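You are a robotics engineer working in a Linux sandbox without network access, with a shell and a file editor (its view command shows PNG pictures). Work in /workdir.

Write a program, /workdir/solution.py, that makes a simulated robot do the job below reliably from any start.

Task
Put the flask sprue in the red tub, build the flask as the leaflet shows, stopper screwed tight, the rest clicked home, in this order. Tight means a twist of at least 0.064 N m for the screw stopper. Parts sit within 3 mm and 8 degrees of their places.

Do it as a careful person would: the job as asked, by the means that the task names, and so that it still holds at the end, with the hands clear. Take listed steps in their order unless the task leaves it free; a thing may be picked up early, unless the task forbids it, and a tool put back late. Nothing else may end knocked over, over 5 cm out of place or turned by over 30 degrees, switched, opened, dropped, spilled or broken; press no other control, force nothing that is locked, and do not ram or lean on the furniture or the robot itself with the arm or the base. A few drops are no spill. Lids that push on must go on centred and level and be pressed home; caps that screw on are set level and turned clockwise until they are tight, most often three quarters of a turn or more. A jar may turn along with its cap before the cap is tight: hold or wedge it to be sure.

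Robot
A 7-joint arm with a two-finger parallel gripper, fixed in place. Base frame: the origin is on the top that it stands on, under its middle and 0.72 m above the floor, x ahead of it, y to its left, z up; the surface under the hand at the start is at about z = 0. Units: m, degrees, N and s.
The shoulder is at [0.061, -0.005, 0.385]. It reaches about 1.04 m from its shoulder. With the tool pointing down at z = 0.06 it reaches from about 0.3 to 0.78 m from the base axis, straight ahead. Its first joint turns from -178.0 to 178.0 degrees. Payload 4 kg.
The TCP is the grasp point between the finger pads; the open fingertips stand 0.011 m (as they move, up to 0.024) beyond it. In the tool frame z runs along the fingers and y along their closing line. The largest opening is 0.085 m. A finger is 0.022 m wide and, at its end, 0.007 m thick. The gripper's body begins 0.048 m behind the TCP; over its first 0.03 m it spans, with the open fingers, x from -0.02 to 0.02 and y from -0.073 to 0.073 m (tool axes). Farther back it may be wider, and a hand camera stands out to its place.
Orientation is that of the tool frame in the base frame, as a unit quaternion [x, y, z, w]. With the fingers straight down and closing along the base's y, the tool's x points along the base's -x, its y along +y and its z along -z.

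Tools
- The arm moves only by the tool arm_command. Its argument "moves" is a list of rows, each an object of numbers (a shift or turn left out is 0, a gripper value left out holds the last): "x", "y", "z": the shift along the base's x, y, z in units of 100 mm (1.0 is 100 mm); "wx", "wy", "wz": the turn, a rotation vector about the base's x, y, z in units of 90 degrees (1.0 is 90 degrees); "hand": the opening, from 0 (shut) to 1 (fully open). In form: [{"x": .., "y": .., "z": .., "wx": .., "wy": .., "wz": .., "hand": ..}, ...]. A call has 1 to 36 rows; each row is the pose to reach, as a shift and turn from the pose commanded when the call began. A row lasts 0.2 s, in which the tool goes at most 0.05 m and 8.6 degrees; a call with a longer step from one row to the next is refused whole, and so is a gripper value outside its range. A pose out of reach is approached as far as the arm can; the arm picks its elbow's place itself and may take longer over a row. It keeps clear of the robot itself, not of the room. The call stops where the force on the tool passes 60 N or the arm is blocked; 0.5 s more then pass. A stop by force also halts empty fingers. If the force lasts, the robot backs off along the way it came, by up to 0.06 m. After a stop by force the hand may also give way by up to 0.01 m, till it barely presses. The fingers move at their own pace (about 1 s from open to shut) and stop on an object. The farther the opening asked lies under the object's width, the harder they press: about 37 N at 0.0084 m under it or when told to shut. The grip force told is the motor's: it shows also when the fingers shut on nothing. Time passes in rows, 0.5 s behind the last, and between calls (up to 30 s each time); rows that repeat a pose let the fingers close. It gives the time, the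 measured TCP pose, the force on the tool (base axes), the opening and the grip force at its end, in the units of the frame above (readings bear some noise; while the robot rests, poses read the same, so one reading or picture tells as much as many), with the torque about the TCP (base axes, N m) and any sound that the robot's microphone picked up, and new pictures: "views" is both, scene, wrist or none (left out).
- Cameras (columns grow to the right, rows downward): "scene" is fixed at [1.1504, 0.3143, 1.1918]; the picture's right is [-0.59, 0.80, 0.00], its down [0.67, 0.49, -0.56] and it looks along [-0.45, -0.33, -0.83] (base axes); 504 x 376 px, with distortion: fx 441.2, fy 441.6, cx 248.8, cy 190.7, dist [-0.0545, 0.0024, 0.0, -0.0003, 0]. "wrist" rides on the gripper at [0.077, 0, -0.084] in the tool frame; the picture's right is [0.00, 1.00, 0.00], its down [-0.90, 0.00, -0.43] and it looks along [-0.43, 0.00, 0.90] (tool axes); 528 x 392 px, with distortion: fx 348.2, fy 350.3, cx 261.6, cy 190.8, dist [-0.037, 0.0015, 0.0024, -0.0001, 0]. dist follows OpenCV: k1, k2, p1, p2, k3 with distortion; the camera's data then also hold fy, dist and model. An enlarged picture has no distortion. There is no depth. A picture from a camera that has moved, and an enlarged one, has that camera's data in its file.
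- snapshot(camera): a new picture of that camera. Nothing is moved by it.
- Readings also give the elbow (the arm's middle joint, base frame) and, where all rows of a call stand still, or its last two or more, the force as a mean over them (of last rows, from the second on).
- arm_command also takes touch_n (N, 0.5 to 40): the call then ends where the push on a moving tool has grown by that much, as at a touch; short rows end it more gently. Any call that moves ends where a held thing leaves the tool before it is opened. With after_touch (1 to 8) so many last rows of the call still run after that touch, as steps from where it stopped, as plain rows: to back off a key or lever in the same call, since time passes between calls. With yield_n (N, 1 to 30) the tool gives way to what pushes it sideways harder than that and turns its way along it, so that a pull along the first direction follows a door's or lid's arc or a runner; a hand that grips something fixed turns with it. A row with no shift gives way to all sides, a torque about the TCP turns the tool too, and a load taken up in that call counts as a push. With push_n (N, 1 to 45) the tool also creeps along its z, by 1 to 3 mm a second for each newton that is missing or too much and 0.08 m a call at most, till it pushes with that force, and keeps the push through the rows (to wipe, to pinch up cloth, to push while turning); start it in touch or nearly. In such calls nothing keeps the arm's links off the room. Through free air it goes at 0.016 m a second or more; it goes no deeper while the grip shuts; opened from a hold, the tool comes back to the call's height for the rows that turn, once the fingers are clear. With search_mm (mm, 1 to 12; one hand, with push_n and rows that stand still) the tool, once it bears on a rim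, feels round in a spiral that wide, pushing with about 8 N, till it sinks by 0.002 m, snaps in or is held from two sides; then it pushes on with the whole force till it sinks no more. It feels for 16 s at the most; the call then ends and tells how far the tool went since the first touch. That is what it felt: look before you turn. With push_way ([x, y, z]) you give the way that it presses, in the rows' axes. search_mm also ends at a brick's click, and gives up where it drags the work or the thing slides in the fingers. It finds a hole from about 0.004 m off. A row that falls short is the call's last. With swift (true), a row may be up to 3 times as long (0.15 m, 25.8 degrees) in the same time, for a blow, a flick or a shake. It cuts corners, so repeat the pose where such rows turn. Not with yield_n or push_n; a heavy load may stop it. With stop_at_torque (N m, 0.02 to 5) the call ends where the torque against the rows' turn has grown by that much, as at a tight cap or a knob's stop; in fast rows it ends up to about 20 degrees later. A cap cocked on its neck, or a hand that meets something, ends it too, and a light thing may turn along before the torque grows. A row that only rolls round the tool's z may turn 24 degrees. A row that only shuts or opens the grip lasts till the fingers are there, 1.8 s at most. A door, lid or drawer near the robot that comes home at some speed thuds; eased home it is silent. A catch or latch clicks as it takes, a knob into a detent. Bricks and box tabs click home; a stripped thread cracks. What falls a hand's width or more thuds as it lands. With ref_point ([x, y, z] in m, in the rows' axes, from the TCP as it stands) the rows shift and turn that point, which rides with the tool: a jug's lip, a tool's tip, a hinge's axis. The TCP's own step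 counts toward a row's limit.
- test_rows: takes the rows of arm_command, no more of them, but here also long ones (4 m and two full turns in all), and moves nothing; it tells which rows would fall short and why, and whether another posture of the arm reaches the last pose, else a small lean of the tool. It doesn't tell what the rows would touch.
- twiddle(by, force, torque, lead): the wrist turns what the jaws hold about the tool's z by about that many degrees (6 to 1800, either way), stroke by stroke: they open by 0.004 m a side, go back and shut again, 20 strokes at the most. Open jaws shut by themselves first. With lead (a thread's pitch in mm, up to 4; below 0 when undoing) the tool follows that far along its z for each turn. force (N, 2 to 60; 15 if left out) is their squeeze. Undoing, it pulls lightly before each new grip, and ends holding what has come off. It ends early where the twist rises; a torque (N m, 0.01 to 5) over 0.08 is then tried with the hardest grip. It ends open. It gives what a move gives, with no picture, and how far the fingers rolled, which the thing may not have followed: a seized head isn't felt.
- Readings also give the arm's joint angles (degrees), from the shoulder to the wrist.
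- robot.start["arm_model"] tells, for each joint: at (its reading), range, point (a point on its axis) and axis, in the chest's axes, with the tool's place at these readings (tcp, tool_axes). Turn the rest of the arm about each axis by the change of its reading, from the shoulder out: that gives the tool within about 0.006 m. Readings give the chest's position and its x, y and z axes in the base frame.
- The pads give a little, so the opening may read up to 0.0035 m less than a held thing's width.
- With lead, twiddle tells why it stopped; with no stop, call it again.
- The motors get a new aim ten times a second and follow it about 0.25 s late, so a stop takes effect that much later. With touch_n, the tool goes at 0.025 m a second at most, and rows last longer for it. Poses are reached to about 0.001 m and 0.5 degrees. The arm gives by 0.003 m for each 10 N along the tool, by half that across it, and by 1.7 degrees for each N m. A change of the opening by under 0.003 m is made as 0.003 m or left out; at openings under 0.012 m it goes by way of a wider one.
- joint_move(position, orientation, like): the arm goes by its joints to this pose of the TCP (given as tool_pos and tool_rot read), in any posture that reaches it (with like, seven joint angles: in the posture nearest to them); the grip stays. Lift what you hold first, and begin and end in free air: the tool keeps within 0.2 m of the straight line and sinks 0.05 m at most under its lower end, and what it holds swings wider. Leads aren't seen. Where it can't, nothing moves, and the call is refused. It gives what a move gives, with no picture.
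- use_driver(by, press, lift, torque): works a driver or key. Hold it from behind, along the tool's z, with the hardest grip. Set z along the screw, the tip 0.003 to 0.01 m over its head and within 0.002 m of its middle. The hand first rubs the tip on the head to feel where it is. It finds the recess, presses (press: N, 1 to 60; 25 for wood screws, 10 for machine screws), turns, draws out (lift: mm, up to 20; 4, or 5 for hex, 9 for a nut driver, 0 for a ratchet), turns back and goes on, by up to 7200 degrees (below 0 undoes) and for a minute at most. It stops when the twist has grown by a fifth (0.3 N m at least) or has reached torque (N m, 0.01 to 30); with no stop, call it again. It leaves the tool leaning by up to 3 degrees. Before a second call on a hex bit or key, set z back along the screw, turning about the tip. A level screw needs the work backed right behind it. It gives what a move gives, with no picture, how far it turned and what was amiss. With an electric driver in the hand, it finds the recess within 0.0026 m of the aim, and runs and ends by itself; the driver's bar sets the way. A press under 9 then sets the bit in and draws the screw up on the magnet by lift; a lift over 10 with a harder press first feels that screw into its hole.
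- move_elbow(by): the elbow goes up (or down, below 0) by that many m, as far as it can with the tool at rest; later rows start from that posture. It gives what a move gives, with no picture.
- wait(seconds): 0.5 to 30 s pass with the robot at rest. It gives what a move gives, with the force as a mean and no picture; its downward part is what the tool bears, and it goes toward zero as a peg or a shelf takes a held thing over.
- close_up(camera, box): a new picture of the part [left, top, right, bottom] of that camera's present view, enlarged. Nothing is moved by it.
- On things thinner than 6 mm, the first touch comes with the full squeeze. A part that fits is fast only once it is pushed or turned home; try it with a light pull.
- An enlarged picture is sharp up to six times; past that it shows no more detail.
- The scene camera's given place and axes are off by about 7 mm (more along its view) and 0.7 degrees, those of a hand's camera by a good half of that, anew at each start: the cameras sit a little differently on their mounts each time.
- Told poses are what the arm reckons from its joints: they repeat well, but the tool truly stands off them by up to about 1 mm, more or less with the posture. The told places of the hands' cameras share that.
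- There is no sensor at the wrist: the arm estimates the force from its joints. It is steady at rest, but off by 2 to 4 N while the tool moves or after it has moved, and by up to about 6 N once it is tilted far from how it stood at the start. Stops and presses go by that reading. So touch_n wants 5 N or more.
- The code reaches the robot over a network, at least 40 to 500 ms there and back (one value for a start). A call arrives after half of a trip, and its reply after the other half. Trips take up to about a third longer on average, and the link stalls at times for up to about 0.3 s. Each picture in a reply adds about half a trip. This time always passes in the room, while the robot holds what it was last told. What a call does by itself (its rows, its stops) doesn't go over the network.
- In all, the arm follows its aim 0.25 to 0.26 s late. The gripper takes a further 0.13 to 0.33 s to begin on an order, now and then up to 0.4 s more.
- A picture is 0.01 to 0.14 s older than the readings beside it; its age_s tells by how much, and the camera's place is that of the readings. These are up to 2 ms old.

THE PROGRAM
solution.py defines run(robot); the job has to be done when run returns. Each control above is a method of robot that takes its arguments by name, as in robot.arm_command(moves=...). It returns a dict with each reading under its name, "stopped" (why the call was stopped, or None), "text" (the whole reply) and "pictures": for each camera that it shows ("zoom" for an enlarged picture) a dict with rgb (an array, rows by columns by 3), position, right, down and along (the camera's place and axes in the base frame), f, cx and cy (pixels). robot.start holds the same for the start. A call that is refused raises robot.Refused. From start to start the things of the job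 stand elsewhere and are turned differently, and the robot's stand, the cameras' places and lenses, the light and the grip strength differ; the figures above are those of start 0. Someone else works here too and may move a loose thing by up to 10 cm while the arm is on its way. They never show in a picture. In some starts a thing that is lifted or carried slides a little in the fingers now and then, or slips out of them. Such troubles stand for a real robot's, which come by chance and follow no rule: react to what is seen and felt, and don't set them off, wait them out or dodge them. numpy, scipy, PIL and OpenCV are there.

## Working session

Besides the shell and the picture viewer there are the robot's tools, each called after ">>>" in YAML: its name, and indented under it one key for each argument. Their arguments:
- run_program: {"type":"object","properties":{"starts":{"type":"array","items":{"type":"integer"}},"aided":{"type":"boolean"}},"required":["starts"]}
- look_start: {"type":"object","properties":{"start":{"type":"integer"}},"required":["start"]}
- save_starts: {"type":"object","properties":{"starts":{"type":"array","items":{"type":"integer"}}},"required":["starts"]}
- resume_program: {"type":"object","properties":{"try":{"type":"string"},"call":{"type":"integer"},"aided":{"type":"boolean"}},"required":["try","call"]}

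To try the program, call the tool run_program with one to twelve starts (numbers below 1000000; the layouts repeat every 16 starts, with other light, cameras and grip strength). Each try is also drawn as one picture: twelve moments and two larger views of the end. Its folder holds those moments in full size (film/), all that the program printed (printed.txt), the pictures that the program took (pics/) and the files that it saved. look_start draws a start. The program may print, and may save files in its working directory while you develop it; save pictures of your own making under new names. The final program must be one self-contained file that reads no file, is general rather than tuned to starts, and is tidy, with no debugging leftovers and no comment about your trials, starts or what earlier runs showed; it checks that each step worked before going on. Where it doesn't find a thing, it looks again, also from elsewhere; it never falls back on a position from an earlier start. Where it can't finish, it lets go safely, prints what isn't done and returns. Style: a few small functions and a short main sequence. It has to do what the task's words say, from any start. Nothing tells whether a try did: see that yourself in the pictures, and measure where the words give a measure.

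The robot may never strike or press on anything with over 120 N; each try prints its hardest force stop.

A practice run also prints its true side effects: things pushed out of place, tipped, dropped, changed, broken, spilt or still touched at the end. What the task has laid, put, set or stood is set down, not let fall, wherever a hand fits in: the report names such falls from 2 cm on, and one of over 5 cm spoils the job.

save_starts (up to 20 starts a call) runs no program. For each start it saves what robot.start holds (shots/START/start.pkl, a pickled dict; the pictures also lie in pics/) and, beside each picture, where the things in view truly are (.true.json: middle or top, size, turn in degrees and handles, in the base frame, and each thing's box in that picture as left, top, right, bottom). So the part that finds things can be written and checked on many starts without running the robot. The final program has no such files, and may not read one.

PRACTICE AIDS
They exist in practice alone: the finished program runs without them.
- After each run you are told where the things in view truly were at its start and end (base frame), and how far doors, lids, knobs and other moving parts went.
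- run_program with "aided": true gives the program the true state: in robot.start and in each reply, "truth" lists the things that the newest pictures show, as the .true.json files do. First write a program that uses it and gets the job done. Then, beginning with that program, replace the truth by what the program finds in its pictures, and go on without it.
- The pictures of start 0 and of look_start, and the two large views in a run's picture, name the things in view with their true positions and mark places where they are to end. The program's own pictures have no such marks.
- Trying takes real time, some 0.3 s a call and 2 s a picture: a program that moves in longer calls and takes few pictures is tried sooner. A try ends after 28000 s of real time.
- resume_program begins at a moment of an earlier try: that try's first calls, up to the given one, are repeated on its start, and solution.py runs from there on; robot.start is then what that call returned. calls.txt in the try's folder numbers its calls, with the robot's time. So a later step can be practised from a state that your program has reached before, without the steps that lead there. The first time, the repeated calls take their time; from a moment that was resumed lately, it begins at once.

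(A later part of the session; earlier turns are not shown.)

```bash
cd /workdir && cat dev/trace.py dev/lay.py dev/plansim.py dev/*.sh; cat tmp/exp.py; cat tmp/saved.py | head -c 1500
```

```text
import pickle, time, traceback, functools
NAMES={'flask foot':'foot','liner cushion':'cushion','steel liner':'liner','rubber collar':'collar','tea strainer':'strainer','small flask shell':'shell','neck gasket':'gasket','screw stopper':'stopper','stopper spring':'spring','pouring button':'button','inner cup':'inner cup','flask cup':'cup','red tub':'tub','leaflet':'leaflet','flask sprue':'sprue'}
RAW={}; STATE={'n':0,'t':0,'calls':0,'arm':None,'bench':None,'pic':0}; LOGF=open('log.txt','w')
def log(*a):
    print('%3d %4.0f'%(STATE['calls'],STATE['t']),*a,file=LOGF,flush=True)
def mm(v): return '('+' '.join('%.1f'%(x*1e3) for x in np.ravel(v))+')'
def fmt(v):
    if isinstance(v,Thing): return mm(v.at)+'y%.0f'%v.yaw+('t%.1f'%np.degrees(np.arccos(min(1,v.axes[2,2]))) if v.axes[2,2]<0.9999 else '')
    if isinstance(v,(float,np.floating)): return '%.4g'%v
    if isinstance(v,(tuple,list)): return '['+', '.join(fmt(x) for x in v[:4])+']'
    if isinstance(v,(str,int,np.integer)) or v is None: return str(v)
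    return ''
def true(name):
    if name=='stopper' and 'shell' in RAW and 'stopper' in STATE['bench'].built: return true1(name)+' shell y%s'%RAW['shell']['yaw']
    return true1(name)
def true1(name):
    t=RAW.get(name)
    if not t or 'centre' not in t: return ''
    c=np.array(t['centre'],float)
    if name in PARTS and t['tilt']<45: c=c-UP*PARTS[name].height/2-(0.0175*heading(t['yaw']) if name=='shell' else 0)
    return 'TRUE%s y%s t%s'%(mm(c),t['yaw'],t['tilt'])
def slide(call,r):
    arm=STATE['arm']; n=arm.holding if arm else None
    if 'tool_pos' not in r or not r.get('truth'): return
    t=next((t for t in r['truth'] if NAMES[t['name']]==n),None)
    if not n: STATE['in']=None
    if not t: return
    ax=Rotation.from_quat(r['tool_rot']).as_matrix(); c=(np.array(t['centre'])-r['tool_pos'])@ax; old=STATE.get('in')
    if old and old[0]==n and np.linalg.norm(c-old[1])>0.002: log('   ~SLIDE',n,call,'by(tool)',mm(c-old[1]),'by(base)',mm(ax@(c-old[1])),'tilt',old[2],t['tilt'],'z%.0f'%(t['centre'][2]*1e3),'w%.1f sq%.0f'%(r['grip_width']*1e3,r['finger_force']))
    if not old or old[0]!=n or np.linalg.norm(c-old[1])>0.002: STATE['in']=(n,c,t['tilt'])
class Spy:
    def __init__(s,robot): s._r=robot; s.start=robot.start; s.Refused=robot.Refused; s.note(robot.start)
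    def note(s,r):
        for t in r.get('truth') or []: RAW[NAMES[t['name']]]=t
        STATE['t']=r.get('t',STATE['t'])
    def __getattr__(s,name):
        def call(**kw):
            STATE['calls']+=1
            try: r=getattr(s._r,name)(**kw)
            except s.Refused as e: STATE['calls']-=1; log('   REFUSED',name,str(e)[:150]); raise
            s.note(r); slide(name,r)
            if name not in('close_up','snapshot'):
                odd=[l[:130] for l in r['text'].split('\n') if not l.startswith(('t:','tool_','wrist_f','torque','grip_w','finger_f','joint','elbow','chest','mean f'))]
                odd=['touch' if 'as much as was asked' in l else l for l in odd]
                opts={k:v for k,v in kw.items() if k in('push_n','search_mm','by','stop_at_torque')}
                if odd or (opts and set(opts)!={'push_n'}) or opts.get('push_n',0)>10: log('     ',name[:3],opts or '',mm(r['tool_pos']),'F',r['wrist_force'],'w%.1f'%(r['grip_width']*1e3),*odd)
            return r
        return call
def traced(name,what=None):
    f=globals()[name]
    @functools.wraps(f)
    def g(*a,**k):
        arm=STATE['arm']; held=arm.holding if arm else None
        if what=='head': log(name,*[fmt(x) for x in a if fmt(x)])
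        try: r=f(*a,**k)
        except Trouble as e:
            if not getattr(e,'told',0): log('!! TROUBLE in',name,':',e,'w%.1f sq%.0f'%(arm.opening*1e3,arm.squeeze)); e.told=1
            raise
        if what!='head':
            n=next((x for x in a if isinstance(x,str)),what or held)
            log('  ',name,*[fmt(x) for x in a if fmt(x)],'->',fmt(r),'|',fmt(STATE['bench'].things.get(n)) if name in('measure_part','measure_shell','let_go','put_down','look_for') else '',fmt(arm.hold.carried_to(arm.position,arm.axes))+' w%.1f sq%.0f'%(arm.opening*1e3,arm.squeeze) if arm.holding else '',true(n))
        return r
    globals()[name]=g
_fit=fit
def fit(views,section,thing,freedoms):
    r=_fit(views,section,thing,freedoms)
    if not STATE.get('quiet'):
        STATE['pic']+=1; n=next(k for k,p in PARTS.items() if p.section is section)
        log('      fit#%d'%STATE['pic'],n,'moved',mm(r[0].at-thing.at),'sharp %.2f'%r[1])
        pickle.dump(dict(views=[(v.picture,v.hand,v.mountv) for v in views],name=n,before=(thing.at,thing.axes),after=(r[0].at,r[0].axes),freedoms=freedoms,true=RAW.get(n)),open('fit%03d.pkl'%STATE['pic'],'wb'))
    return r
_look=Arm.look
def look(self,*a,**k):
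    v=_look(self,*a,**k); v.hand=(self.position,self.axes,self.opening); v.mountv=self.mount; return v
Arm.look=look
_fp=find_parts
def find_parts(views,area,names,things,*a,**k):
    STATE['quiet']=1; r=_fp(views,area,names,things,*a,**k); STATE['quiet']=0; STATE['n']+=1
    pickle.dump(dict(views=[(v.picture,v.hand) for v in views],mount=STATE['arm'].mount,table=area,raw=RAW,names=names,things={n:(t.at,t.axes) for n,t in things.items()}),open('parts%d.pkl'%STATE['n'],'wb'))
    len(views)>1 and log('   found',len(views),'views;',' '.join(n+(fmt(r[n]) if n in r else ' MISSING') for n in names if n not in r or n not in RAW or n=='shell' or np.hypot(*(r[n].at-RAW[n]['centre'])[:2])>0.003)); return r
_cal=calibrate
def calibrate(arm,f):
    r=_cal(arm,f); log('   calibrated',fmt(f),'->',fmt(r),'%.1f'%r.yaw,mm(arm.mount)); return r
def dump(tag):
    b,a=STATE['bench'],STATE['arm']
    log('STATE',tag,repr(dict(things={n:(t.at.round(5).tolist(),t.axes.round(5).tolist()) for n,t in b.things.items()},built=b.built,table=b.table.round(3).tolist() if b.table is not None else None,mount=a.mount.round(6).tolist(),extra={k:v for k,v in vars(b).items() if isinstance(v,(bool,set,str,float))})))
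_ai=Arm.__init__; _bi=Bench.__init__
def ai(s,robot):
    if 'wrist' not in robot.start.get('pictures',{}): robot.start['pictures']={'wrist':robot.snapshot(camera='wrist')['pictures']['wrist'],'scene':robot.snapshot(camera='scene')['pictures']['scene']}
    _ai(s,robot); STATE['arm']=s
def bi(s,robot): _bi(s,robot); STATE['bench']=s
Arm.__init__=ai; Bench.__init__=bi
for n in ('survey','stage','add_part','remove_sprue','pry_sprue','put_in_tub','screw_stopper','pick_up','recover','align_handle'):
    if n in globals(): traced(n,'head')
for n,w in (('locate',None),('look_for',None),('measure_hold',None),('put_down',None),('let_go',None),('measure_part',None),('measure_shell','shell'),('press',None),('set_on',None),('find_handle','shell'),('tighten','stopper')):
    if n in globals(): traced(n,w)
for n in ('add_part','remove_sprue'):
    def wrapd(f):
        def g(*a): dump(fmt(a[-1])); return f(*a)
        return g
    globals()[n]=wrapd(globals()[n])
def restore(robot,d):
    arm,bench=Arm(robot),Bench(robot); arm.mount=np.array(d['mount']); bench.built=d['built']; bench.table=np.float32(d['table'])
    bench.things.update({n:Thing(a,axes=np.array(x)) for n,(a,x) in d['things'].items()}); vars(bench).update(d['extra']); return arm,bench
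_run=run
def run(robot):
    try: (RESUME if 'RESUME' in globals() else _run)(Spy(robot))
    except Exception as e: log('' if isinstance(e,Trouble) else traceback.format_exc()[-1500:]); print(traceback.format_exc().strip().split('\n')[-1])
    log('END')
import pickle,json,glob,sys
exec(open('/workdir/src/00_head.py').read()); exec(open('/workdir/src/10_geom.py').read()); exec(open('/workdir/src/30_plan.py').read()); exec(open('/workdir/dev/aided.py').read())
FIX={0:(.600,-.140),1:(.594,-.131),2:(.489,.257),3:(.49,.275),4:(.603,-.147),5:(.331,-.107),6:(.594,-.142),7:(.6,-.148),8:(.603,-.133),9:(.351,-.505),10:(.597,-.153),11:(.337,-.532),12:(.394,.465),13:(.600,-.140),14:(.601,.252),15:(.58,-.144)}
def layout(k):
    things={}
    for f in sorted(glob.glob(f'/workdir/shots/{k}/pics/*.true.json')):
        j=json.load(open(f)); absorb(j if isinstance(j,list) else j['things'],things)
    things['fixture']=Thing(np.r_[FIX[k],0.0],0); return things
def start(k): return pickle.load(open(f'/workdir/shots/{k}/start.pkl','rb'))
class FakeArm:
    def __init__(s,hand,mount=np.zeros(6)): s.position,s.axes,s.opening=hand; s.mount=mount
def surveys():
    for f in sorted(glob.glob('/workdir/runs/*/survey.pkl')):
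        d=pickle.load(open(f,'rb')); k=int(f.split('start')[1].split('/')[0]); th={}; absorb(list(d['raw'].values()),th); th['fixture']=Thing(np.r_[FIX[k%16],0.0],0)
        yield k,[View(p,FakeArm(h)) for p,h in d['views']],d['table'],th
exec(open('/workdir/src/40_see.py').read())
def overlay(view,section,thing,scale=2,mask=True):
    im=cv2.resize(view.rgb[:,:,::-1].astype('u1'),None,fx=scale,fy=scale,interpolation=cv2.INTER_CUBIC)
    P=outline(section,(view.origin-thing.at)@thing.axes)[0]@thing.axes.T+thing.at
    for u,v in view.project(P): cv2.circle(im,(int(((u+.5)*scale-.5)*8),int(((v+.5)*scale-.5)*8)),8,(255,0,255),-1,cv2.LINE_AA,3)
    if mask:
        cs,_=cv2.findContours(cv2.resize((view.free<.5).astype('u1'),None,fx=scale,fy=scale),cv2.RETR_LIST,cv2.CHAIN_APPROX_SIMPLE); cv2.drawContours(im,cs,-1,(0,255,0),1)
    return im
def sheet(ims,cols,name='/workdir/tmp/a.png',w=None):
    w=w or 1900//cols; ims=[cv2.resize(i,(w,int(w*ims[0].shape[0]/ims[0].shape[1])),interpolation=cv2.INTER_AREA) for i in ims]; ims+=[ims[0]*0]*(-len(ims)%cols)
    cv2.imwrite(name,np.vstack([np.hstack(ims[i:i+cols]) for i in range(0,len(ims),cols)]))
exec(open('/workdir/src/45_find.py').read())
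def plan_view(th,table=None,title='',extra=(),S=420):
    im=np.full((int(1.9*S),int(1.5*S),3),255,np.uint8); px=lambda p:(int((p[0]+.3)*S),int((.95-p[1])*S))
    if table is not None: cv2.fillPoly(im,[np.array([px(p) for p in table.reshape(-1,2)])],(179,222,245))
    for c in STAND: cv2.circle(im,px(c),int(c[2]*S),(150,150,150),-1)
    for n,t in th.items():
        if n=='sprue': continue
        for c in columns(n,t): cv2.circle(im,px(c),max(1,int(c[2]*S)),{'leaflet':(220,220,220),'tub':(0,0,255),'fixture':(0,0,0),'shell':(200,200,0)}.get(n,(255,80,80)),-1)
    for n,t in th.items(): cv2.putText(im,n,px(t.at),0,.4,(0,110,0),1,cv2.LINE_AA)
    for r in (.32,.66): cv2.circle(im,px((.06,0)),int(r*S),(100,100,100),1)
    for p in extra: cv2.circle(im,px(p),3,(255,0,255),-1)
    cv2.putText(im,title,(10,30),0,1,(0,0,0),2); return im
def load_fit(run,n):
    d=pickle.load(open(glob.glob(f'/workdir/runs/{run:03d}_start*' if isinstance(run,int) else f'/workdir/runs/{run}')[0]+'/fit%03d.pkl'%n,'rb'))
    d['views']=[View(p,FakeArm(h,m)) for p,h,m in d['views']]
    for k in('before','after'): d[k]=Thing(d[k][0],axes=d[k][1])
    return d
def raw2(v): return cv2.resize(v.rgb[:,:,::-1].astype('u1'),None,fx=2,fy=2,interpolation=cv2.INTER_CUBIC)
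def load_parts(f):
    d=pickle.load(open(f,'rb')); d['views']=[View(p,FakeArm(h,d['mount'])) for p,h in d['views']]
    d['true']={}; absorb(list(d['raw'].values()),d['true']); d['things']={n:Thing(a,axes=x) for n,(a,x) in d['things'].items()}; return d
exec(open('/workdir/dev/lay.py').read())
exec(open('/workdir/src/50_handle.py').read())
import time
FIX[9]=(.351,-.505)
LOG=[]
def pick_up(arm,bench,name,yaw,lean):
    part=PARTS[name]; pose=grip_pose(part,bench.things[name],yaw,lean); r=room(*pose,part.opening,obstacles(bench.things,but=[name]))
    arm.hold=bench.things.pop(name).seen_from(*pose); arm.holding=name; LOG.append(f"{name}[{lean:.0f},{r*1e3:.0f}]")
def put_down(arm,bench,place):
    bench.things[arm.holding]=place; LOG[-1]+='>>(%.2f,%.2f)'%tuple(place.at[:2]); arm.holding=None
class A: pass
def measure_shell(*a): pass
def simulate(th,tag):
    b=Bench.__new__(Bench); b.things=th; b.built=[]; th.pop('sprue',None); arm=A(); LOG.clear(); t=time.time()
    b.table=find_table([View(start(tag%16)['pictures']['scene'])]); first=dict(th)
    try:
        if th['shell'].lying: stage(arm,b,'shell')
        for name in PARTS:
            if name=='liner': LOG.append('|'); clear_fixture(arm,b); LOG.append('|')
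            if name not in th: b.built.append(name); continue
            part=PARTS[name]; goal=Thing(th['fixture'].at+part.seat*UP,b.handle_yaw())
            fetch(arm,b,name,*([goal] if name=='shell' else []))
            if name!='shell':
                e,goal=best_turn(part,arm.hold,goal.at,obstacles(th,but=b.built+['fixture']))
                if e<0.005: LOG.append('!!tight%.0f'%(e*1e3))
            th[name]=goal; b.built.append(name)
    except Trouble as e: LOG.append('TROUBLE '+str(e))
    print(tag,round(time.time()-t),' '.join(l for l in LOG if '>>' in l or '[' not in l or int(l.split(',')[1][:-1])<8))
    return first
def full(k,S={}):
    if not S: S.update({k%16:th for k,_,tb,th in surveys()})
    th=layout(k); th.update(S.get(k,{}))
    if 'leaflet' not in th: th['leaflet']=Thing([.55,0.08,0],90) if k==2 else Thing([.55,-.3,0],90)
    th['fixture']=Thing(th['fixture'].at,45 if k in(9,11,12) else 0); return th
if __name__=='__main__':
    for k in range(16): simulate(full(k),k)
#!/bin/bash
# brief log: no fit/locate lines
d=$(ls -d /workdir/runs/*_start${1:-*} | tail -1); grep -v -E ' STATE |fit#|  locate |  let_go|  put_down| touch$|[0-9] pick_up|  measure_hold|find_handle' $d/log.txt | cut -c1-${W:-170}
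#!/bin/bash
# usage: log.sh [start] ; newest run of that start
d=$(ls -d /workdir/runs/*_start${1:-*} | tail -1); grep -v ' STATE ' $d/log.txt | cut -c1-${W:-220}
#!/bin/bash
# only the odd lines of a run
for d in /workdir/runs/$1; do echo "== $(basename $d)"; grep -E 'TROUBLE|SLIDE|REFUSED|search_mm|left the|MISSING|Traceback|out of reach|blocked|thud|crack|tighten|align_handle' $d/log.txt | sed "s/arm {'push_n': 8, 'search_mm': 4}/search/; s/the tool went since the first touch://; s/stopped in row [0-9]*://; s/  */ /g" | cut -c1-${W:-150}; done
#!/bin/bash
# rng.sh RUNDIR from to
grep -v ' STATE ' /workdir/runs/$1/log.txt | awk -v a=$2 -v b=$3 '$1>=a && $1<=b' | sed "s/  */ /g" | cut -c1-${W:-160}
#!/bin/bash
# usage: state.sh RUNDIRGLOB TAG  -> prints "SAVED=..." and the call number
l=$(grep " STATE $2 " /workdir/runs/$1/log.txt | head -${3:-1} | tail -1); echo "# call $(echo $l | cut -d' ' -f1)" >&2; echo "SAVED=$(echo "$l" | sed 's/^[^{]*//')"
def RESUME(robot):
    arm,bench=restore(robot,SAVED)
    measure_shell(arm, bench, 0.248)
    shell, blocks = bench.things["shell"], obstacles(bench.things, but=["shell"])
    towards, side = max(itertools.product(range(0, 360, 15), (1, -1)), key=lambda way: ease(pry_pose(shell, *way)[:2], 0.016, blocks))
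    log('towards',towards,side)
    for preload in (0,15,28):
        position, axes, rim = pry_pose(shell, towards, side)
        travel(arm, position + 0.07 * UP, axes, obstacles(bench.things), 0.022)
        arm.settle(position + 0.008 * UP, axes)
        arm.rise(-0.02, step=0.002, touch_n=10)
        def st(tag):
            r=arm.read(robot.wait(seconds=0.5)); log(tag,mm(arm.position-position),'F',arm.force,'T',r['torque'],'w',arm.opening,true('shell'),'sprue',RAW['sprue']['centre'],RAW['sprue']['tilt'],arm.heard)
        st('touch')
        if preload: arm.push(preload,rows=6)
        else: arm.rise(-0.003, step=0.002)
        st('pre')
        arm.grip(0.0); st('grip'); arm.heard.clear()
        lever = turn(np.cross(UP, heading(towards)), 1.5)
        pose=(arm.position,arm.axes)
        for k in range(6):
            if not arm.heard:
                arm.move(rim + lever @ (arm.position - rim), lever @ arm.axes, step=0.002); st('lever%d'%k)
        if arm.heard: break
        arm.move(*pose,step=0.002); arm.grip(0.022); arm.rise(0.06)
        measure_shell(arm, bench, 0.248); shell=bench.things['shell']
SAVED={'things': {'fixture': ([0.50053, 0.25977, 0.0], [[1.0, 0.00082, 0.0], [-0.00082, 1.0, 0.0], [0.0, 0.0, 1.0]]), 'tub': ([0.12155, 0.33224, 0.0], [[0.98481, -0.17365, 0.0], [0.17365, 0.98481, 0.0], [0.0, 0.0, 1.0]]), 'leaflet': ([0.44955, 0.10824, 0.0], [[-0.05234, -0.99863, 0.0], [0.99863, -0.05234, 0.0], [0.0, 0.0, 1.0]]), 'spring': ([0.21155, 0.38698, 0.0], [[1.0, 0.0, 0.0], [0.0, 1.0, 0.0], [0.0, 0.0, 1.0]]), 'cup': ([0.26918, 0.38681, 0.0], [[1.0, 0.0, 0.0], [0.0, 1.0, 0.0], [0.0, 0.0, 1.0]]), 'gasket': ([0.20108, 0.50746, 0.0], [[1.0, 0.0, 0.0], [0.0, 1.0, 0.0], [0.0, 0.0, 1.0]]), 'inner cup': ([0.42553, 0.47198, 0.0], [[1.0, 0.0, 0.0], [0.0, 1.0, 0.0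], [0.0, 0.0, 1.0]]), 'stopper': ([0.09079, 0.48385, 0.0], [[1.0, 0.0, 0.0], [0.0, 1.0, 0.0], [0.0, 0.0, 1.0]]), 'liner': ([0.66547, 0.27699, 0.0], [[1.0, 0.0, 0.0], [0.0, 1.0, 0.0], [0.0, 0.0, 1.0]]), 'collar': ([0.76135, 0.13862, 0.0], [[1.0, 0.0, 0.0], [0.0, 1.0, 0.0], [0.0, 0.0, 1.0]]), 'cushion': ([0.61233, 0.16612, 0.0], [[1.0, 0.0, 0.0], [0.0, 1.0, 0.0], [0.0, 0.0, 1.0]]), 'shell': ([0.31716, 0.22871, 0.0], [[1.0, 0.0, 0.0], [0.0, 1.0, 0.0], [0.0, 0.0, 1.0]]), 'foot': ([0.88772, 0.23252, 0.0], [[1.0, 0.0, 0.0], [0.0, 1.0, 0.0], [0.0, 0.0, 1.0]]), 'strainer': ([0.75241, 0.38444, 0.0], [[1.0, 0.0, 0.0], [0.0, 1.0, 0.0], [0.0, 0.0, 1.0]]), 'button': ([0.40924, 0.16328, 0.0], [[1.0, 0.0, 0.0], [0.0, 1.0, 0.0], [0.0, 0.0, 1.0]])}, 'built': [], 'table': [[[0.9599999785423279, 0.5080000162124634]], [[0.9480000138282776
```

```bash
cd /workdir && ls runs | tr '\n' ' '; echo; cat runs/044_start3/log.txt | cut -c1-260 | grep -v 'fit#' | head -70
```

```text
002_start0 003_start0 003_start3 004_start3 005_start3 006_start3 007_start3 008_start3 009_start0 010_start0 011_start13 012_start13 013_start13 014_start0 015_start13 016_start13 017_start13 018_start13 019_start13 020_start13 021_start13 022_start13 023_start0 024_start13 025_start13 026_start13 027_start13 028_start13 029_start13 030_start13 031_start13 032_start13 033_start13 034_start13 035_start16 035_start17 036_start18 036_start19 036_start20 036_start21 036_start22 036_start23 036_start24 036_start25 036_start26 036_start27 036_start28 036_start29 037_start8 038_start13 039_start13 040_start13 041_start0 041_start13 042_start0 042_start13 042_start8 043_start1 043_start10 043_start2 043_start3 043_start5 043_start9 044_start3 
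 10  126    find_handle [, ] (315.6 229.9 0.0)y0 -> [165, 0.7767] |   TRUE(314.9 229.5 0.5) y165.0 t0
 10  126    measure_shell 0.248 -> None | (315.6 229.9 0.0)y165  TRUE(314.9 229.5 0.5) y165.0 t0
 10  126 towards 225 -1
 16  140       arm  (313.5 227.7 214.0) F [-1.2, -0.9, 1.4] w21.7 touch
 17  142 touch (0.2 0.1 -0.6) F [-1.3 -1.   1.3] T [0.31, -0.16, -0.06] w 0.0217 TRUE(314.9 229.5 0.5) y165.0 t0 sprue [0.315, 0.23, 0.216] 0 []
 19  145 pre (0.3 0.2 -1.0) F [-1.7 -1.5  6.9] T [0.27, -0.1, -0.04] w 0.0217 TRUE(314.9 229.5 0.5) y165.0 t0 sprue [0.315, 0.23, 0.216] 0 []
 21  147 grip (1.3 1.2 0.3) F [-0.9  0.2  9.4] T [0.2, -0.16, -0.12] w 0.0084 TRUE(315.4 229.9 0.5) y173.0 t0 sprue [0.315, 0.23, 0.216] 0 []
 23  150 lever0 (0.8 0.7 0.3) F [0.2 0.  9.1] T [0.14, -0.1, -0.11] w 0.0084 TRUE(315.4 229.9 0.5) y173.0 t0 sprue [0.315, 0.23, 0.216] 0 []
 25  152 lever1 (0.1 0.0 0.4) F [1.2 1.2 6.5] T [0.19, -0.09, -0.15] w 0.0084 TRUE(315.4 229.9 0.5) y173.0 t0 sprue [0.315, 0.23, 0.216] 0 []
 27  155 lever2 (-0.2 -0.3 0.3) F [ 0.9 -0.2  6.8] T [0.23, -0.08, -0.17] w 0.0084 TRUE(315.4 229.9 0.5) y173.0 t0 sprue [0.315, 0.23, 0.216] 0 []
 29  157 lever3 (-0.8 -0.9 0.1) F [0.9 0.5 5.4] T [0.2, -0.08, -0.21] w 0.0084 TRUE(315.4 229.9 0.5) y173.0 t0 sprue [0.315, 0.23, 0.216] 0 []
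 31  160 lever4 (-1.2 -1.1 0.1) F [-0.1  0.9  4.8] T [0.21, -0.04, -0.06] w 0.0084 TRUE(315.4 230.9 0.5) y173.0 t0 sprue [0.315, 0.23, 0.216] 0 []
 33  162 lever5 (-2.8 -1.9 0.3) F [0.8 0.4 3.3] T [0.2, 0.11, -0.04] w 0.0084 TRUE(314.4 229.9 0.5) y173.0 t0 sprue [0.314, 0.23, 0.216] 0 []
 44  188    find_handle [, ] (316.9 229.4 0.0)y165 -> [176, 0.7254] |   TRUE(316.4 229.5 0.5) y175.0 t0
 44  188    measure_shell 0.248 -> None | (316.9 229.4 0.0)y176  TRUE(316.4 229.5 0.5) y175.0 t0
 50  203       arm  (314.5 227.5 214.0) F [-0.6, -0.3, 2.3] w22.0 touch
 51  205 touch (-0.2 0.4 -0.6) F [-0.5 -0.3  2.2] T [0.2, -0.14, 0.02] w 0.022 TRUE(316.4 229.5 0.5) y175.0 t0 sprue [0.316, 0.23, 0.216] 0 []
 52  207       arm {'push_n': 15} (314.5 227.5 213.2) F [-1.9, -1.6, 16.0] w22.4
 53  208 pre (-0.1 0.4 -1.5) F [-1.9 -1.5 16.2] T [0.05, 0.05, 0.04] w 0.0224 TRUE(316.4 229.5 0.5) y175.0 t0 sprue [0.316, 0.23, 0.216] 0 []
 55  212 grip (0.3 1.3 -1.5) F [-2.1  1.3 12.7] T [0.17, -0.09, 0.01] w 0.0084 TRUE(314.4 229.1 0.5) y-173.0 t0 sprue [0.315, 0.229, 0.216] 0 []
 57  214 lever0 (0.0 0.9 -1.5) F [-1.6  0.  12.1] T [0.19, -0.1, 0.01] w 0.0084 TRUE(314.4 229.1 0.5) y-173.0 t0 sprue [0.315, 0.229, 0.216] 0 []
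 59  216 lever1 (-0.3 0.5 -1.6) F [-1.5 -0.6 11.5] T [0.22, 0.01, -0.03] w 0.0084 TRUE(314.4 229.1 0.5) y-173.0 t0 sprue [0.315, 0.229, 0.216] 0 []
 61  219 lever2 (-0.7 0.2 -1.6) F [-1.5 -0.7 12.3] T [0.27, 0.08, -0.05] w 0.0084 TRUE(314.4 229.1 0.5) y-173.0 t0 sprue [0.315, 0.229, 0.216] 0 []
 63  222 lever3 (-1.5 -0.5 -1.5) F [-1.  -0.3  9.4] T [0.2, 0.07, -0.04] w 0.0084 TRUE(314.4 229.1 0.5) y-173.0 t0 sprue [0.315, 0.229, 0.216] 0 []
 65  224 lever4 (-1.9 -0.7 -1.5) F [-0.9  0.2  9.6] T [0.15, 0.03, -0.1] w 0.0084 TRUE(314.4 229.1 0.5) y-173.0 t0 sprue [0.315, 0.229, 0.216] 0 []
 67  226 lever5 (-2.1 -1.3 -1.4) F [-2.  -0.5  7.9] T [0.13, 0.14, -0.09] w 0.0084 TRUE(314.4 229.1 0.5) y-173.0 t0 sprue [0.315, 0.229, 0.216] 0 []
 78  253    find_handle [, ] (316.2 228.6 0.0)y176 -> [-169.4, 0.6921] |   TRUE(315.3 228.7 0.5) y-171.0 t0
 78  253    measure_shell 0.248 -> None | (316.2 228.6 0.0)y-169  TRUE(315.3 228.7 0.5) y-171.0 t0
 84  267       arm  (314.6 226.2 213.7) F [-0.1, -0.8, 3.1] w21.7 touch
 85  269 touch (0.6 -0.2 -0.9) F [-0.2 -0.8  2.9] T [0.4, -0.02, -0.02] w 0.0217 TRUE(315.3 228.7 0.5) y-171.0 t0 sprue [0.316, 0.228, 0.216] 0 []
 86  271       arm {'push_n': 28} (315.2 226.9 212.1) F [-0.1, -2.2, 27.4] w22.4
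 87  272 pre (1.3 0.6 -2.6) F [ 0.  -2.1 27.4] T [0.1, 0.25, -0.07] w 0.0224 TRUE(315.3 228.7 0.5) y-171.0 t0 sprue [0.316, 0.229, 0.216] 0 []
 89  276 grip (1.4 2.2 -4.3) F [-0.5  0.5 22.4] T [0.34, 0.17, -0.4] w 0.0105 TRUE(315.1 227.9 0.5) y-167.0 t0 sprue [0.315, 0.228, 0.216] 0 []
 91  278 lever0 (1.1 1.8 -4.2) F [ 0.1  0.5 20.3] T [0.32, 0.33, -0.46] w 0.0105 TRUE(315.1 227.9 0.5) y-167.0 t0 sprue [0.315, 0.228, 0.216] 1 []
 93  281 lever1 (0.6 1.1 -4.2) F [ 0.2  0.5 20.3] T [0.24, 0.39, -0.4] w 0.0105 TRUE(315.1 227.9 0.5) y-167.0 t0 sprue [0.315, 0.228, 0.216] 1 []
 95  283 lever2 (0.3 0.8 -4.0) F [-0.7  1.  20.6] T [0.13, 0.36, -0.45] w 0.0101 TRUE(315.1 227.9 0.5) y-167.0 t0 sprue [0.315, 0.228, 0.216] 1 []
 97  286 lever3 (-0.2 0.5 -3.9) F [-0.4  1.4 20. ] T [0.1, 0.43, -0.47] w 0.0101 TRUE(315.1 227.9 0.5) y-167.0 t0 sprue [0.315, 0.228, 0.216] 1 []
 99  288 lever4 (-0.6 0.1 -3.7) F [ 0.   1.3 18.1] T [0.18, 0.45, -0.46] w 0.0101 TRUE(315.1 227.9 0.5) y-167.0 t0 sprue [0.315, 0.228, 0.216] 1 []
101  291 lever5 (-1.1 -0.3 -3.7) F [-0.4  1.1 17.6] T [0.26, 0.5, -0.51] w 0.0101 TRUE(315.1 227.9 0.5) y-167.0 t0 sprue [0.315, 0.228, 0.216] 1 []
112  317    find_handle [, ] (316.3 227.6 0.0)y-169 -> [-158.9, 0.5299] |   TRUE(315.5 227.7 0.5) y-161.0 t0
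112  317    measure_shell 0.248 -> None | (316.3 227.6 0.0)y-159  TRUE(315.5 227.7 0.5) y-161.0 t0
112  317 END
```

```bash
cd /workdir && for d in runs/043_start* runs/042_start*; do echo "== $d"; awk '/pry_sprue$/,/put_in_tub|survey/' $d/log.txt | grep -v -E 'STATE|fit#' | cut -c1-200 | head -24; done
```

```text
== runs/043_start1
 94  174 pry_sprue
 98  183    locate shell (397.8 -162.1 0.0)y-79 -> (397.6 -162.4 0.0)y-79 |   TRUE(397.0 -160.8 0.5) y-80.0 t0
100  186    locate shell (397.8 -162.1 0.0)y-79 -> (397.4 -162.2 0.0)y-79 |   TRUE(397.0 -160.8 0.5) y-80.0 t0
102  190       arm  (394.9 -160.3 214.0) F [-0.6, -0.1, 3.4] w21.6 touch
112  199 !! TROUBLE in pry_sprue : the sprue did not come loose w8.3 sq36
112  199 recover
114  202 survey
163  291 pry_sprue
167  299    locate shell (396.0 -160.7 0.0)y-69 -> (395.9 -160.9 0.0)y-69 |   TRUE(395.3 -159.5 0.5) y-71.0 t0
169  303    locate shell (396.0 -160.7 0.0)y-69 -> (395.9 -160.9 0.0)y-69 |   TRUE(395.3 -159.5 0.5) y-71.0 t0
171  307       arm  (393.9 -159.4 213.6) F [0.0, 0.9, 2.7] w21.6 touch
181  316 !! TROUBLE in pry_sprue : the sprue did not come loose w8.3 sq37
181  316 recover
183  318 survey
232  407 pry_sprue
236  415    locate shell (395.1 -161.1 0.0)y-62 -> (394.9 -161.3 0.0)y-62 |   TRUE(393.3 -160.3 0.5) y-64.0 t0
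238  419    locate shell (395.1 -161.1 0.0)y-62 -> (394.6 -161.4 0.0)y-62 |   TRUE(393.3 -160.3 0.5) y-64.0 t0
240  422       arm  (393.2 -160.1 213.6) F [0.3, 0.3, 3.1] w21.6 touch
250  432       arm  (388.9 -158.1 214.0) F [0.7, 1.6, 1.7] w8.3 heard: pop
251  434 put_in_tub
== runs/043_start10
 94  208 pry_sprue
 98  216    locate shell (392.5 -142.5 0.0)y-60 -> (392.8 -142.3 0.0)y-60 |   TRUE(391.8 -142.5 0.5) y-62.0 t0
100  220    locate shell (392.5 -142.5 0.0)y-60 -> (392.9 -142.8 0.0)y-60 |   TRUE(391.8 -142.5 0.5) y-62.0 t0
102  224       arm  (390.5 -141.4 214.1) F [1.9, 0.4, -0.3] w21.6 touch
112  236 !! TROUBLE in pry_sprue : the sprue did not come loose w8.4 sq36
112  236 recover
114  238 survey
164  354 pry_sprue
168  363    locate shell (394.6 -143.3 0.0)y-57 -> (394.8 -143.3 0.0)y-57 |   TRUE(393.0 -143.0 0.5) y-59.0 t0
170  367    locate shell (394.6 -143.3 0.0)y-57 -> (394.7 -143.3 0.0)y-57 |   TRUE(393.0 -143.0 0.5) y-59.0 t0
172  371       arm  (392.7 -142.6 214.1) F [1.2, 1.4, 0.2] w22.0 touch
179  379       arm  (390.5 -140.9 213.0) F [3.0, 0.9, 1.1] w8.4 heard: pop
180  381 put_in_tub
== runs/043_start2
 96  223 pry_sprue
100  232    locate shell (271.4 237.7 0.0)y1 -> (271.5 237.8 0.0)y1 |   TRUE(271.5 238.3 0.5) y-1.0 t0
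102  236    locate shell (271.4 237.7 0.0)y1 -> (271.3 237.6 0.0)y1 |   TRUE(271.5 238.3 0.5) y-1.0 t0
104  241       arm  (269.2 236.5 214.4) F [-0.6, 0.8, 3.3] w22.4 touch
114  252       arm  (266.4 234.0 214.4) F [-0.9, 0.1, 2.3] w8.3 heard: pop
115  255 put_in_tub
== runs/043_start3
 68  147 pry_sprue
 72  156    locate shell (315.7 229.8 0.0)y165 -> (316.1 230.3 0.0)y165 |   TRUE(314.9 229.5 0.5) y165.0 t0
 74  161    locate shell (315.7 229.8 0.0)y165 -> (315.8 230.0 0.0)y165 |   TRUE(314.9 229.5 0.5) y165.0 t0
 76  165       arm  (313.4 228.1 213.8) F [0.2, 0.0, 1.7] w21.7 touch
 86  176 !! TROUBLE in pry_sprue : the sprue did not come loose w8.4 sq30
 86  176 recover
 88  179 survey
136  287 pry_sprue
140  296    locate shell (316.2 229.4 0.0)y174 -> (316.3 229.6 0.0)y174 |   TRUE(315.4 229.9 0.5) y173.0 t0
142  300    locate shell (316.2 229.4 0.0)y174 -> (316.4 229.6 0.0)y174 |   TRUE(315.4 229.9 0.5) y173.0 t0
144  304       arm  (314.1 227.3 213.6) F [0.0, 0.9, 2.1] w21.7 touch
154  316 !! TROUBLE in pry_sprue : the sprue did not come loose w8.4 sq30
154  316 recover
156  319 survey
204  425 pry_sprue
208  434    locate shell (316.0 229.7 0.0)y-173 -> (316.5 229.8 0.0)y-173 |   TRUE(315.4 229.5 0.5) y-175.0 t0
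210  439    locate shell (316.0 229.7 0.0)y-173 -> (316.2 230.0 0.0)y-173 |   TRUE(315.4 229.5 0.5) y-175.0 t0
212  443       arm  (314.4 227.5 213.5) F [-0.9, 0.3, 1.3] w22.4 touch
222  455 !! TROUBLE in pry_sprue : the sprue did not come loose w8.4 sq29
222  455 recover
224  457 survey
275  569 pry_sprue
279  578    locate shell (318.5 230.9 0.0)y-170 -> (318.7 231.2 0.0)y-170 |   TRUE(318.3 230.7 0.5) y-171.0 t0
281  582    locate shell (318.5 230.9 0.0)y-170 -> (318.7 230.9 0.0)y-170 |   TRUE(318.3 230.7 0.5) y-171.0 t0
== runs/043_start5
 95  187 pry_sprue
 99  195    locate shell (545.8 -147.0 0.0)y85 -> (546.1 -146.5 0.0)y85 |   TRUE(545.5 -147.4 0.5) y85.0 t0
101  199    locate shell (545.8 -147.0 0.0)y85 -> (545.9 -146.6 0.0)y85 |   TRUE(545.5 -147.4 0.5) y85.0 t0
103  202       arm  (543.9 -146.3 216.2) F [-2.4, 0.2, 2.7] w21.5 touch
113  212 !! TROUBLE in pry_sprue : the sprue did not come loose w8.1 sq33
113  212 recover
115  214 survey
163  306 pry_sprue
167  314    locate shell (545.5 -147.4 0.0)y85 -> (545.6 -146.9 0.0)y85 |   TRUE(544.8 -147.5 0.5) y86.0 t0
169  318    locate shell (545.5 -147.4 0.0)y85 -> (545.6 -147.1 0.0)y85 |   TRUE(544.8 -147.5 0.5) y86.0 t0
171  321       arm  (542.5 -147.0 216.3) F [-2.3, 0.3, 4.5] w22.0 touch
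180  329       arm  (538.9 -146.6 216.8) F [-1.1, 1.1, 4.9] w8.1 heard: pop
181  332 put_in_tub
== runs/043_start9
== runs/042_start0
 96  226 pry_sprue
100  236    locate shell (368.6 -226.7 0.0)y-14 -> (369.3 -226.7 0.0)y-14 |   TRUE(368.9 -227.1 0.5) y-13.0 t0
102  241    locate shell (368.6 -226.7 0.0)y-14 -> (369.5 -227.0 0.0)y-14 |   TRUE(368.9 -227.1 0.5) y-13.0 t0
104  246       arm  (366.7 -225.1 214.0) F [0.7, 0.0, 2.1] w21.6 touch
109  252       arm  (365.8 -224.3 212.3) F [-0.2, 0.8, 3.0] w8.5 heard: pop
110  255 put_in_tub
== runs/042_start13
 72  153 pry_sprue
 76  163    locate shell (402.4 -177.2 0.0)y-195 -> (402.4 -177.0 0.0)y-195 |   TRUE(401.9 -177.5 0.5) y165.0 t0
 78  167    locate shell (402.4 -177.2 0.0)y-195 -> (402.3 -177.3 0.0)y-195 |   TRUE(401.9 -177.5 0.5) y165.0 t0
 80  171       arm  (400.2 -176.1 214.3) F [1.3, 0.9, 2.0] w22.0 touch
 86  178       arm  (398.0 -174.5 212.7) F [2.0, -0.5, -0.1] w8.4 heard: pop
 87  180 put_in_tub
== runs/042_start8
```

```bash
cd /workdir && ls runs/016_start13 runs/015_start13; for d in runs/01[2-6]_start*; do echo "== $d"; grep -v '^$' $d/printed.txt | cut -c1-190 | tail -32; done
```

```text
runs/015_start13:
calls.txt
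film
film.png
pics
printed.txt
solution.py

runs/016_start13:
calls.txt
film
film.png
pics
printed.txt
solution.py
== runs/012_start13
 press [0.6004, -0.1411, 0.0338] F [1.0, 2.3, 16.0] w 0.0479 
turn [0.6003, -0.1407, 0.0326] F [1.8, 3.0, 14.0] w 0.0479  ([0.6, -0.141, 0.016], 142.0, 0)
turn [0.6001, -0.141, 0.0323] F [1.5, 1.5, 11.9] w 0.0479  ([0.6, -0.141, 0.016], 54.0, 0)
turn [0.6001, -0.1411, 0.032] F [0.5, 2.6, 11.9] w 0.0479  ([0.6, -0.141, 0.016], -36.0, 0)
turn [0.6001, -0.141, 0.0317] F [1.6, 2.0, 11.4] w 0.0479  ([0.6, -0.141, 0.016], 53.0, 0)
 press [0.6002, -0.1411, 0.0317] F [2.7, 3.7, 13.8] w 0.0479 
 press [0.6005, -0.1409, 0.0316] F [-0.8, 2.3, 19.3] w 0.0479 
 press [0.6006, -0.1408, 0.0316] F [0.8, 1.7, 20.0] w 0.0479 
 press [0.6005, -0.1409, 0.0316] F [-0.3, 3.2, 23.0] w 0.0479 
 press [0.6004, -0.1409, 0.0316] F [0.0, 2.0, 26.2] w 0.0479 
 press [0.6003, -0.141, 0.0316] F [-0.8, 1.1, 29.7] w 0.0479 
 press [0.6003, -0.141, 0.0316] F [-0.7, 2.0, 32.6] w 0.0479 
pull [0.599, -0.1401, 0.0316] F [9.1, -0.1, 4.5] w 0.0479  ([0.599, -0.14, 0.016], 53.0, 0)
open [0.5988, -0.1402, 0.0314] F [0.9, -0.4, 0.3] w 0.0528 
up [0.5928, -0.1399, 0.0543] F [1.3, 0.3, -2.0] w 0.0524  ([0.598, -0.141, 0.039], 52.0, 3)
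close [0.4686, -0.0242, 0.0444] F [-2.7, 1.4, 24.3] w 0.0479 
hover [0.5995, -0.1404, 0.0577] F [1.2, 1.2, -0.9] w 0.0475  ([0.467, -0.024, 0.01], 95.0, 0)
 press [0.6003, -0.1402, 0.0547] F [1.5, 0.1, -0.8] w 0.0475  ([0.467, -0.024, 0.01], 95.0, 0)
 press [0.6002, -0.1403, 0.0516] F [1.5, -0.1, -0.1] w 0.0475  ([0.467, -0.024, 0.01], 95.0, 0)
 press [0.6001, -0.1402, 0.0485] F [2.2, 1.1, 0.6] w 0.0475  ([0.467, -0.024, 0.01], 95.0, 0)
 press [0.5996, -0.1402, 0.0455] F [0.8, 1.0, 0.2] w 0.0475  ([0.467, -0.024, 0.01], 95.0, 0)
 press [0.6002, -0.1404, 0.0427] F [1.3, 0.2, 0.2] w 0.0475  ([0.467, -0.024, 0.01], 95.0, 0)
 press [0.6002, -0.1401, 0.0396] F [0.9, 0.3, 1.2] w 0.0475  ([0.467, -0.024, 0.01], 95.0, 0)
 press [0.6004, -0.1407, 0.0379] F [0.0, 0.5, 2.9] w 0.0475  ([0.467, -0.024, 0.01], 95.0, 0)
 press [0.6, -0.1406, 0.0367] F [0.6, 0.5, 5.0] w 0.0475  ([0.467, -0.024, 0.01], 95.0, 0)
 press [0.5998, -0.1405, 0.0356] F [0.9, 1.1, 8.1] w 0.0475  ([0.467, -0.024, 0.01], 95.0, 0)
 press [0.5998, -0.1405, 0.0356] F [-0.7, 1.3, 12.5] w 0.0475  ([0.467, -0.024, 0.01], 95.0, 0)
 press [0.5997, -0.1405, 0.0356] F [-0.6, 1.4, 17.0] w 0.0475  ([0.467, -0.024, 0.01], 95.0, 0)
 press [0.5997, -0.1405, 0.0355] F [-1.0, 1.3, 21.7] w 0.0475  ([0.467, -0.024, 0.01], 95.0, 0)
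pull [0.5952, -0.1396, 0.0347] F [1.6, 0.8, -0.8] w 0.0475  ([0.599, -0.14, 0.019], 47.0, 0) ([0.467, -0.024, 0.01], 95.0, 0)
open [0.5954, -0.1396, 0.0318] F [1.0, 0.9, 0.4] w 0.0505 
up [0.595, -0.14, 0.132] F [1.2, 0.3, -1.5] w 0.0509  ([0.599, -0.14, 0.016], 47.0, 0) ([0.467, -0.024, 0.01], 95.0, 0)
== runs/013_start13
close [0.4671, -0.0236, 0.0343] F [1.3, 1.6, 1.8] w 0.0388 
hover [0.5993, -0.1409, 0.0557] F [0.6, 0.0, -0.1] w 0.0388  ([0.599, -0.141, 0.031], 83.0, 0)
 press [0.5995, -0.1409, 0.0528] F [1.5, 0.7, 1.6] w 0.0388  ([0.599, -0.141, 0.029], 83.0, 0)
 press [0.5992, -0.1409, 0.0492] F [1.9, 0.5, 1.3] w 0.0388  ([0.599, -0.141, 0.025], 83.0, 0)
 press [0.5989, -0.1407, 0.0469] F [1.4, -0.1, 1.3] w 0.0388  ([0.599, -0.141, 0.022], 83.0, 0)
 press [0.5993, -0.141, 0.0444] F [1.2, 0.3, 1.9] w 0.0388  ([0.599, -0.141, 0.02], 83.0, 0)
 press [0.5996, -0.141, 0.0443] F [-0.3, 0.6, 7.4] w 0.0388  ([0.599, -0.141, 0.02], 83.0, 0)
 press [0.6001, -0.1412, 0.044] F [-0.4, 0.5, 11.8] w 0.0388  ([0.6, -0.141, 0.02], 83.0, 0)
 press [0.6006, -0.1412, 0.044] F [-0.4, 0.4, 16.3] w 0.0388  ([0.6, -0.141, 0.02], 83.0, 0)
 press [0.6008, -0.1413, 0.0443] F [-0.5, 0.2, 20.9] w 0.0388  ([0.601, -0.141, 0.02], 83.0, 0)
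 press [0.6011, -0.1413, 0.0442] F [-1.3, 0.4, 25.5] w 0.0388  ([0.601, -0.141, 0.02], 83.0, 0)
unl [0.6002, -0.1409, 0.0444] F [2.8, 0.0, 3.1] w 0.0388 
pull [0.5992, -0.1406, 0.0466] F [1.6, 0.5, -1.7] w 0.0388  ([0.599, -0.14, 0.016], 47.0, 0) ([0.599, -0.14, 0.022], 83.0, 0)
open [0.5992, -0.1408, 0.0431] F [0.9, 0.1, 0.3] w 0.0471 
up [0.5992, -0.1406, 0.1421] F [1.1, 0.8, -0.8] w 0.0471  ([0.599, -0.14, 0.016], 47.0, 0) ([0.599, -0.141, 0.02], 83.0, 0)
close [0.4016, -0.1766, 0.2148] F [0.8, 0.1, 0.1] w 0.0084 
up [0.4021, -0.177, 0.2751] F [0.6, 0.5, -2.5] w 0.0084  ([0.387, -0.175, 0.159], 166.0, 1)
hover [0.5998, -0.1397, 0.2446] F [2.1, -0.2, -0.5] w 0.0084  ([0.601, -0.139, 0.247], -179.0, 1)
 press [0.5998, -0.1398, 0.241] F [1.8, -0.3, 0.1] w 0.0084  ([0.601, -0.139, 0.243], -179.0, 1) ([0.584, -0.141, 0.124], -179.0, 1)
 press [0.6002, -0.1407, 0.2405] F [1.9, -0.7, 5.9] w 0.0084  ([0.601, -0.14, 0.243], -179.0, 1) ([0.585, -0.142, 0.124], -179.0, 1)
 press [0.601, -0.1416, 0.2401] F [2.0, -1.5, 10.1] w 0.0084  ([0.603, -0.141, 0.242], -179.0, 0) ([0.585, -0.142, 0.124], -179.0, 0)
 press [0.6011, -0.1415, 0.2399] F [3.2, -0.7, 13.5] w 0.0084  ([0.603, -0.141, 0.242], -179.0, 0) ([0.585, -0.142, 0.123], -179.0, 0)
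 press [0.6018, -0.1418, 0.2396] F [3.5, -1.6, 19.0] w 0.0084  ([0.604, -0.142, 0.242], -179.0, 0) ([0.586, -0.142, 0.123], -179.0, 0)
 press [0.603, -0.1427, 0.239] F [4.3, -3.0, 24.2] w 0.0084  ([0.605, -0.143, 0.241], -179.0, 1) ([0.586, -0.143, 0.123], -179.0, 1)
unl [0.6017, -0.1419, 0.2398] F [1.8, -1.3, 7.1] w 0.0084 
pull [0.5996, -0.14, 0.2443] F [0.0, 0.7, -2.3] w 0.0084  ([0.6, -0.139, 0.016], 47.0, 0) ([0.601, -0.14, 0.247], -179.0, 0)
== runs/014_start0
at [0.499, -0.2408, 0.0601] F [0.5, -0.4, -0.1] w 0.0301  ([0.507, -0.244, 0.048], 65.0, 90)
close [0.4991, -0.2409, 0.0605] F [0.4, -0.4, -0.1] w 0.0079  ([0.507, -0.245, 0.048], 65.0, 90) ([0.406, -0.18, 0.04], 65.0, 90)
pry [0.4987, -0.2403, 0.0609] F [0.0, 1.0, -0.3] w 0.0079 ['heard: pop'] ([0.507, -0.244, 0.048], 65.0, 89) ([0.405, -0.18, 0.04], 65.0, 90)
    [-0.24, 0.1, 0.06]
pry [0.4995, -0.2411, 0.0621] F [-0.2, 1.5, -0.3] w 0.0079  ([0.509, -0.245, 0.05], 63.0, 87) ([0.405, -0.179, 0.04], 65.0, 90)
    [-0.21, 0.01, 0.13]
pry [0.5, -0.2415, 0.0629] F [0.0, 1.0, -0.7] w 0.0079  ([0.51, -0.246, 0.051], 61.0, 83) ([0.405, -0.179, 0.04], 65.0, 90)
    [-0.1, 0.14, -0.06]
pry [0.5011, -0.2414, 0.0634] F [0.6, 2.2, -0.3] w 0.0079  ([0.511, -0.246, 0.052], 60.0, 80) ([0.405, -0.179, 0.04], 65.0, 90)
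    [-0.45, 0.2, -0.03]
pry [0.5009, -0.2411, 0.0636] F [0.1, 1.2, -0.7] w 0.0079  ([0.512, -0.246, 0.053], 58.0, 78) ([0.405, -0.179, 0.04], 65.0, 90)
    [-0.24, 0.16, 0.06]
pry [0.5006, -0.2413, 0.0649] F [0.7, 1.1, -0.3] w 0.0079  ([0.512, -0.247, 0.055], 57.0, 74) ([0.405, -0.179, 0.04], 65.0, 90)
    [-0.16, 0.12, -0.01]
pry [0.5017, -0.2414, 0.0653] F [0.2, 1.2, -0.7] w 0.0079  ([0.513, -0.247, 0.056], 55.0, 71) ([0.405, -0.179, 0.04], 65.0, 90)
    [-0.2, -0.04, -0.05]
pry [0.5014, -0.2413, 0.0664] F [-1.0, 2.2, -0.7] w 0.0079  ([0.514, -0.247, 0.058], 54.0, 68) ([0.405, -0.179, 0.04], 65.0, 90)
    [-0.28, -0.18, -0.14]
out [0.5288, -0.2546, 0.0766] F [-0.8, 1.8, -0.6] w 0.0079  ([0.541, -0.26, 0.068], 54.0, 68) ([0.405, -0.179, 0.04], 65.0, 90)
t: 32.3
tool_pos: [0.5288, -0.2546, 0.0766]
tool_rot: [0.955, -0.211, 0.205, 0.046]
wrist_force: [-0.8, 1.8, -0.6]
torque: [-0.26, 0.03, -0.1]
grip_width: 0.0079
finger_force: 36.9
joint angles: [-31.9, 49.2, -3.1, 114.5, -1.2, -7.8, 6.7]
elbow: [0.3269, -0.1732, 0.6601]
joints allow a turn about the tool's z of: [310.0, -300.0]
chest position: [0.0001, 0.0, 0.3848]
chest axes: [[1.0, 0.0, 0.0], [0.0, 1.0, 0.0], [0.0, 0.0, 1.0]]
== runs/015_start13
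close [0.4023, -0.1771, 0.2218] F [1.6, 0.6, 0.5] w 0.008  ([0.402, -0.177, 0.216], 165.0, 0) ([0.385, -0.173, 0.098], 165.0, 0)
push [0.4022, -0.1771, 0.2218] F [1.6, 0.5, 0.5] w 0.008 
bend [0.4016, -0.1765, 0.2218] F [1.1, 0.3, -0.7] w 0.008  ([0.402, -0.177, 0.216], 165.0, 0) ([0.385, -0.173, 0.098], 165.0, 0)
    [0.15, 0.39, 0.08]
bend [0.4001, -0.177, 0.2219] F [1.1, 0.9, 0.9] w 0.008  ([0.401, -0.177, 0.216], 165.0, 1) ([0.385, -0.173, 0.098], 165.0, 0)
    [0.14, 0.41, 0.15]
bend [0.4021, -0.1771, 0.222] F [1.5, 0.6, -0.2] w 0.008  ([0.402, -0.177, 0.216], 165.0, 0) ([0.384, -0.172, 0.098], 165.0, 0)
    [0.0, 0.11, 0.2]
push [0.4023, -0.177, 0.222] F [-0.1, 1.5, 6.8] w 0.008 
bend [0.4012, -0.1764, 0.2217] F [-1.8, 1.3, 6.6] w 0.008  ([0.401, -0.177, 0.216], 165.0, 0) ([0.384, -0.172, 0.098], 165.0, 0)
    [0.0, 0.19, 0.05]
bend [0.4002, -0.1763, 0.2216] F [-0.1, 1.6, 6.7] w 0.008  ([0.401, -0.176, 0.216], 165.0, 0) ([0.384, -0.172, 0.098], 165.0, 0)
    [0.12, 0.42, 0.09]
bend [0.4026, -0.1774, 0.2219] F [-1.0, 1.7, 6.7] w 0.008  ([0.403, -0.178, 0.217], 165.0, 1) ([0.385, -0.173, 0.098], 165.0, 1)
    [-0.14, 0.13, 0.08]
push [0.4026, -0.1774, 0.2219] F [-2.4, 2.1, 13.1] w 0.008 
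bend [0.4013, -0.1764, 0.2214] F [-2.6, 1.6, 13.9] w 0.008  ([0.402, -0.177, 0.216], 165.0, 0) ([0.384, -0.172, 0.098], 165.0, 0)
    [0.0, 0.54, 0.15]
bend [0.4005, -0.1763, 0.2213] F [-2.3, 1.0, 13.8] w 0.008  ([0.401, -0.177, 0.216], 165.0, 0) ([0.384, -0.172, 0.098], 165.0, 0)
    [0.2, 0.49, 0.2]
bend [0.4023, -0.1771, 0.2217] F [-1.5, 1.8, 13.9] w 0.008  ([0.402, -0.177, 0.216], 165.0, 0) ([0.385, -0.172, 0.098], 165.0, 0)
    [-0.02, 0.26, 0.28]
== runs/016_start13
over [0.3992, -0.1765, 0.2226] F [2.0, -0.5, -0.3] w 0.016  ([0.402, -0.177, 0.216], 165.0, 0) ([0.385, -0.173, 0.098], 165.0, 0)
[ 0.39886048 -0.17615877  0.2145782 ]
touch [0.399, -0.1763, 0.214] F [3.4, 0.6, 0.9] w 0.016 ["stopped in row 8: the force on the tool changed by as much as was asked; the commanded pose now lies on the row's line, as far along
push [0.399, -0.1764, 0.2135] F [2.2, 1.0, 5.9] w 0.016 
close [0.4, -0.1766, 0.2123] F [2.3, -0.1, 4.5] w 0.0084  ([0.402, -0.177, 0.216], 166.0, 0) ([0.385, -0.173, 0.098], 166.0, 0)
bend [0.3987, -0.1766, 0.2126] F [1.9, -0.5, 2.1] w 0.0084  ([0.401, -0.177, 0.216], 166.0, 0) ([0.385, -0.173, 0.098], 166.0, 0)
    [0.18, 0.35, 0.21]
bend [0.3978, -0.1759, 0.2125] F [1.3, 0.0, 3.0] w 0.0084  ([0.4, -0.177, 0.216], 166.0, 1) ([0.384, -0.172, 0.098], 166.0, 0)
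    [0.13, 0.51, 0.24]
bend [0.3975, -0.1757, 0.2123] F [1.6, -0.1, 2.6] w 0.0084 ['heard: pop'] ([0.4, -0.176, 0.216], 166.0, 2) ([0.384, -0.172, 0.098], 166.0, 1)
    [0.17, 0.31, 0.28]
out [0.3976, -0.1762, 0.2418] F [1.6, 0.2, -1.9] w 0.0084  ([0.4, -0.177, 0.246], 166.0, 3) ([0.387, -0.173, 0.098], 166.0, 0)
```

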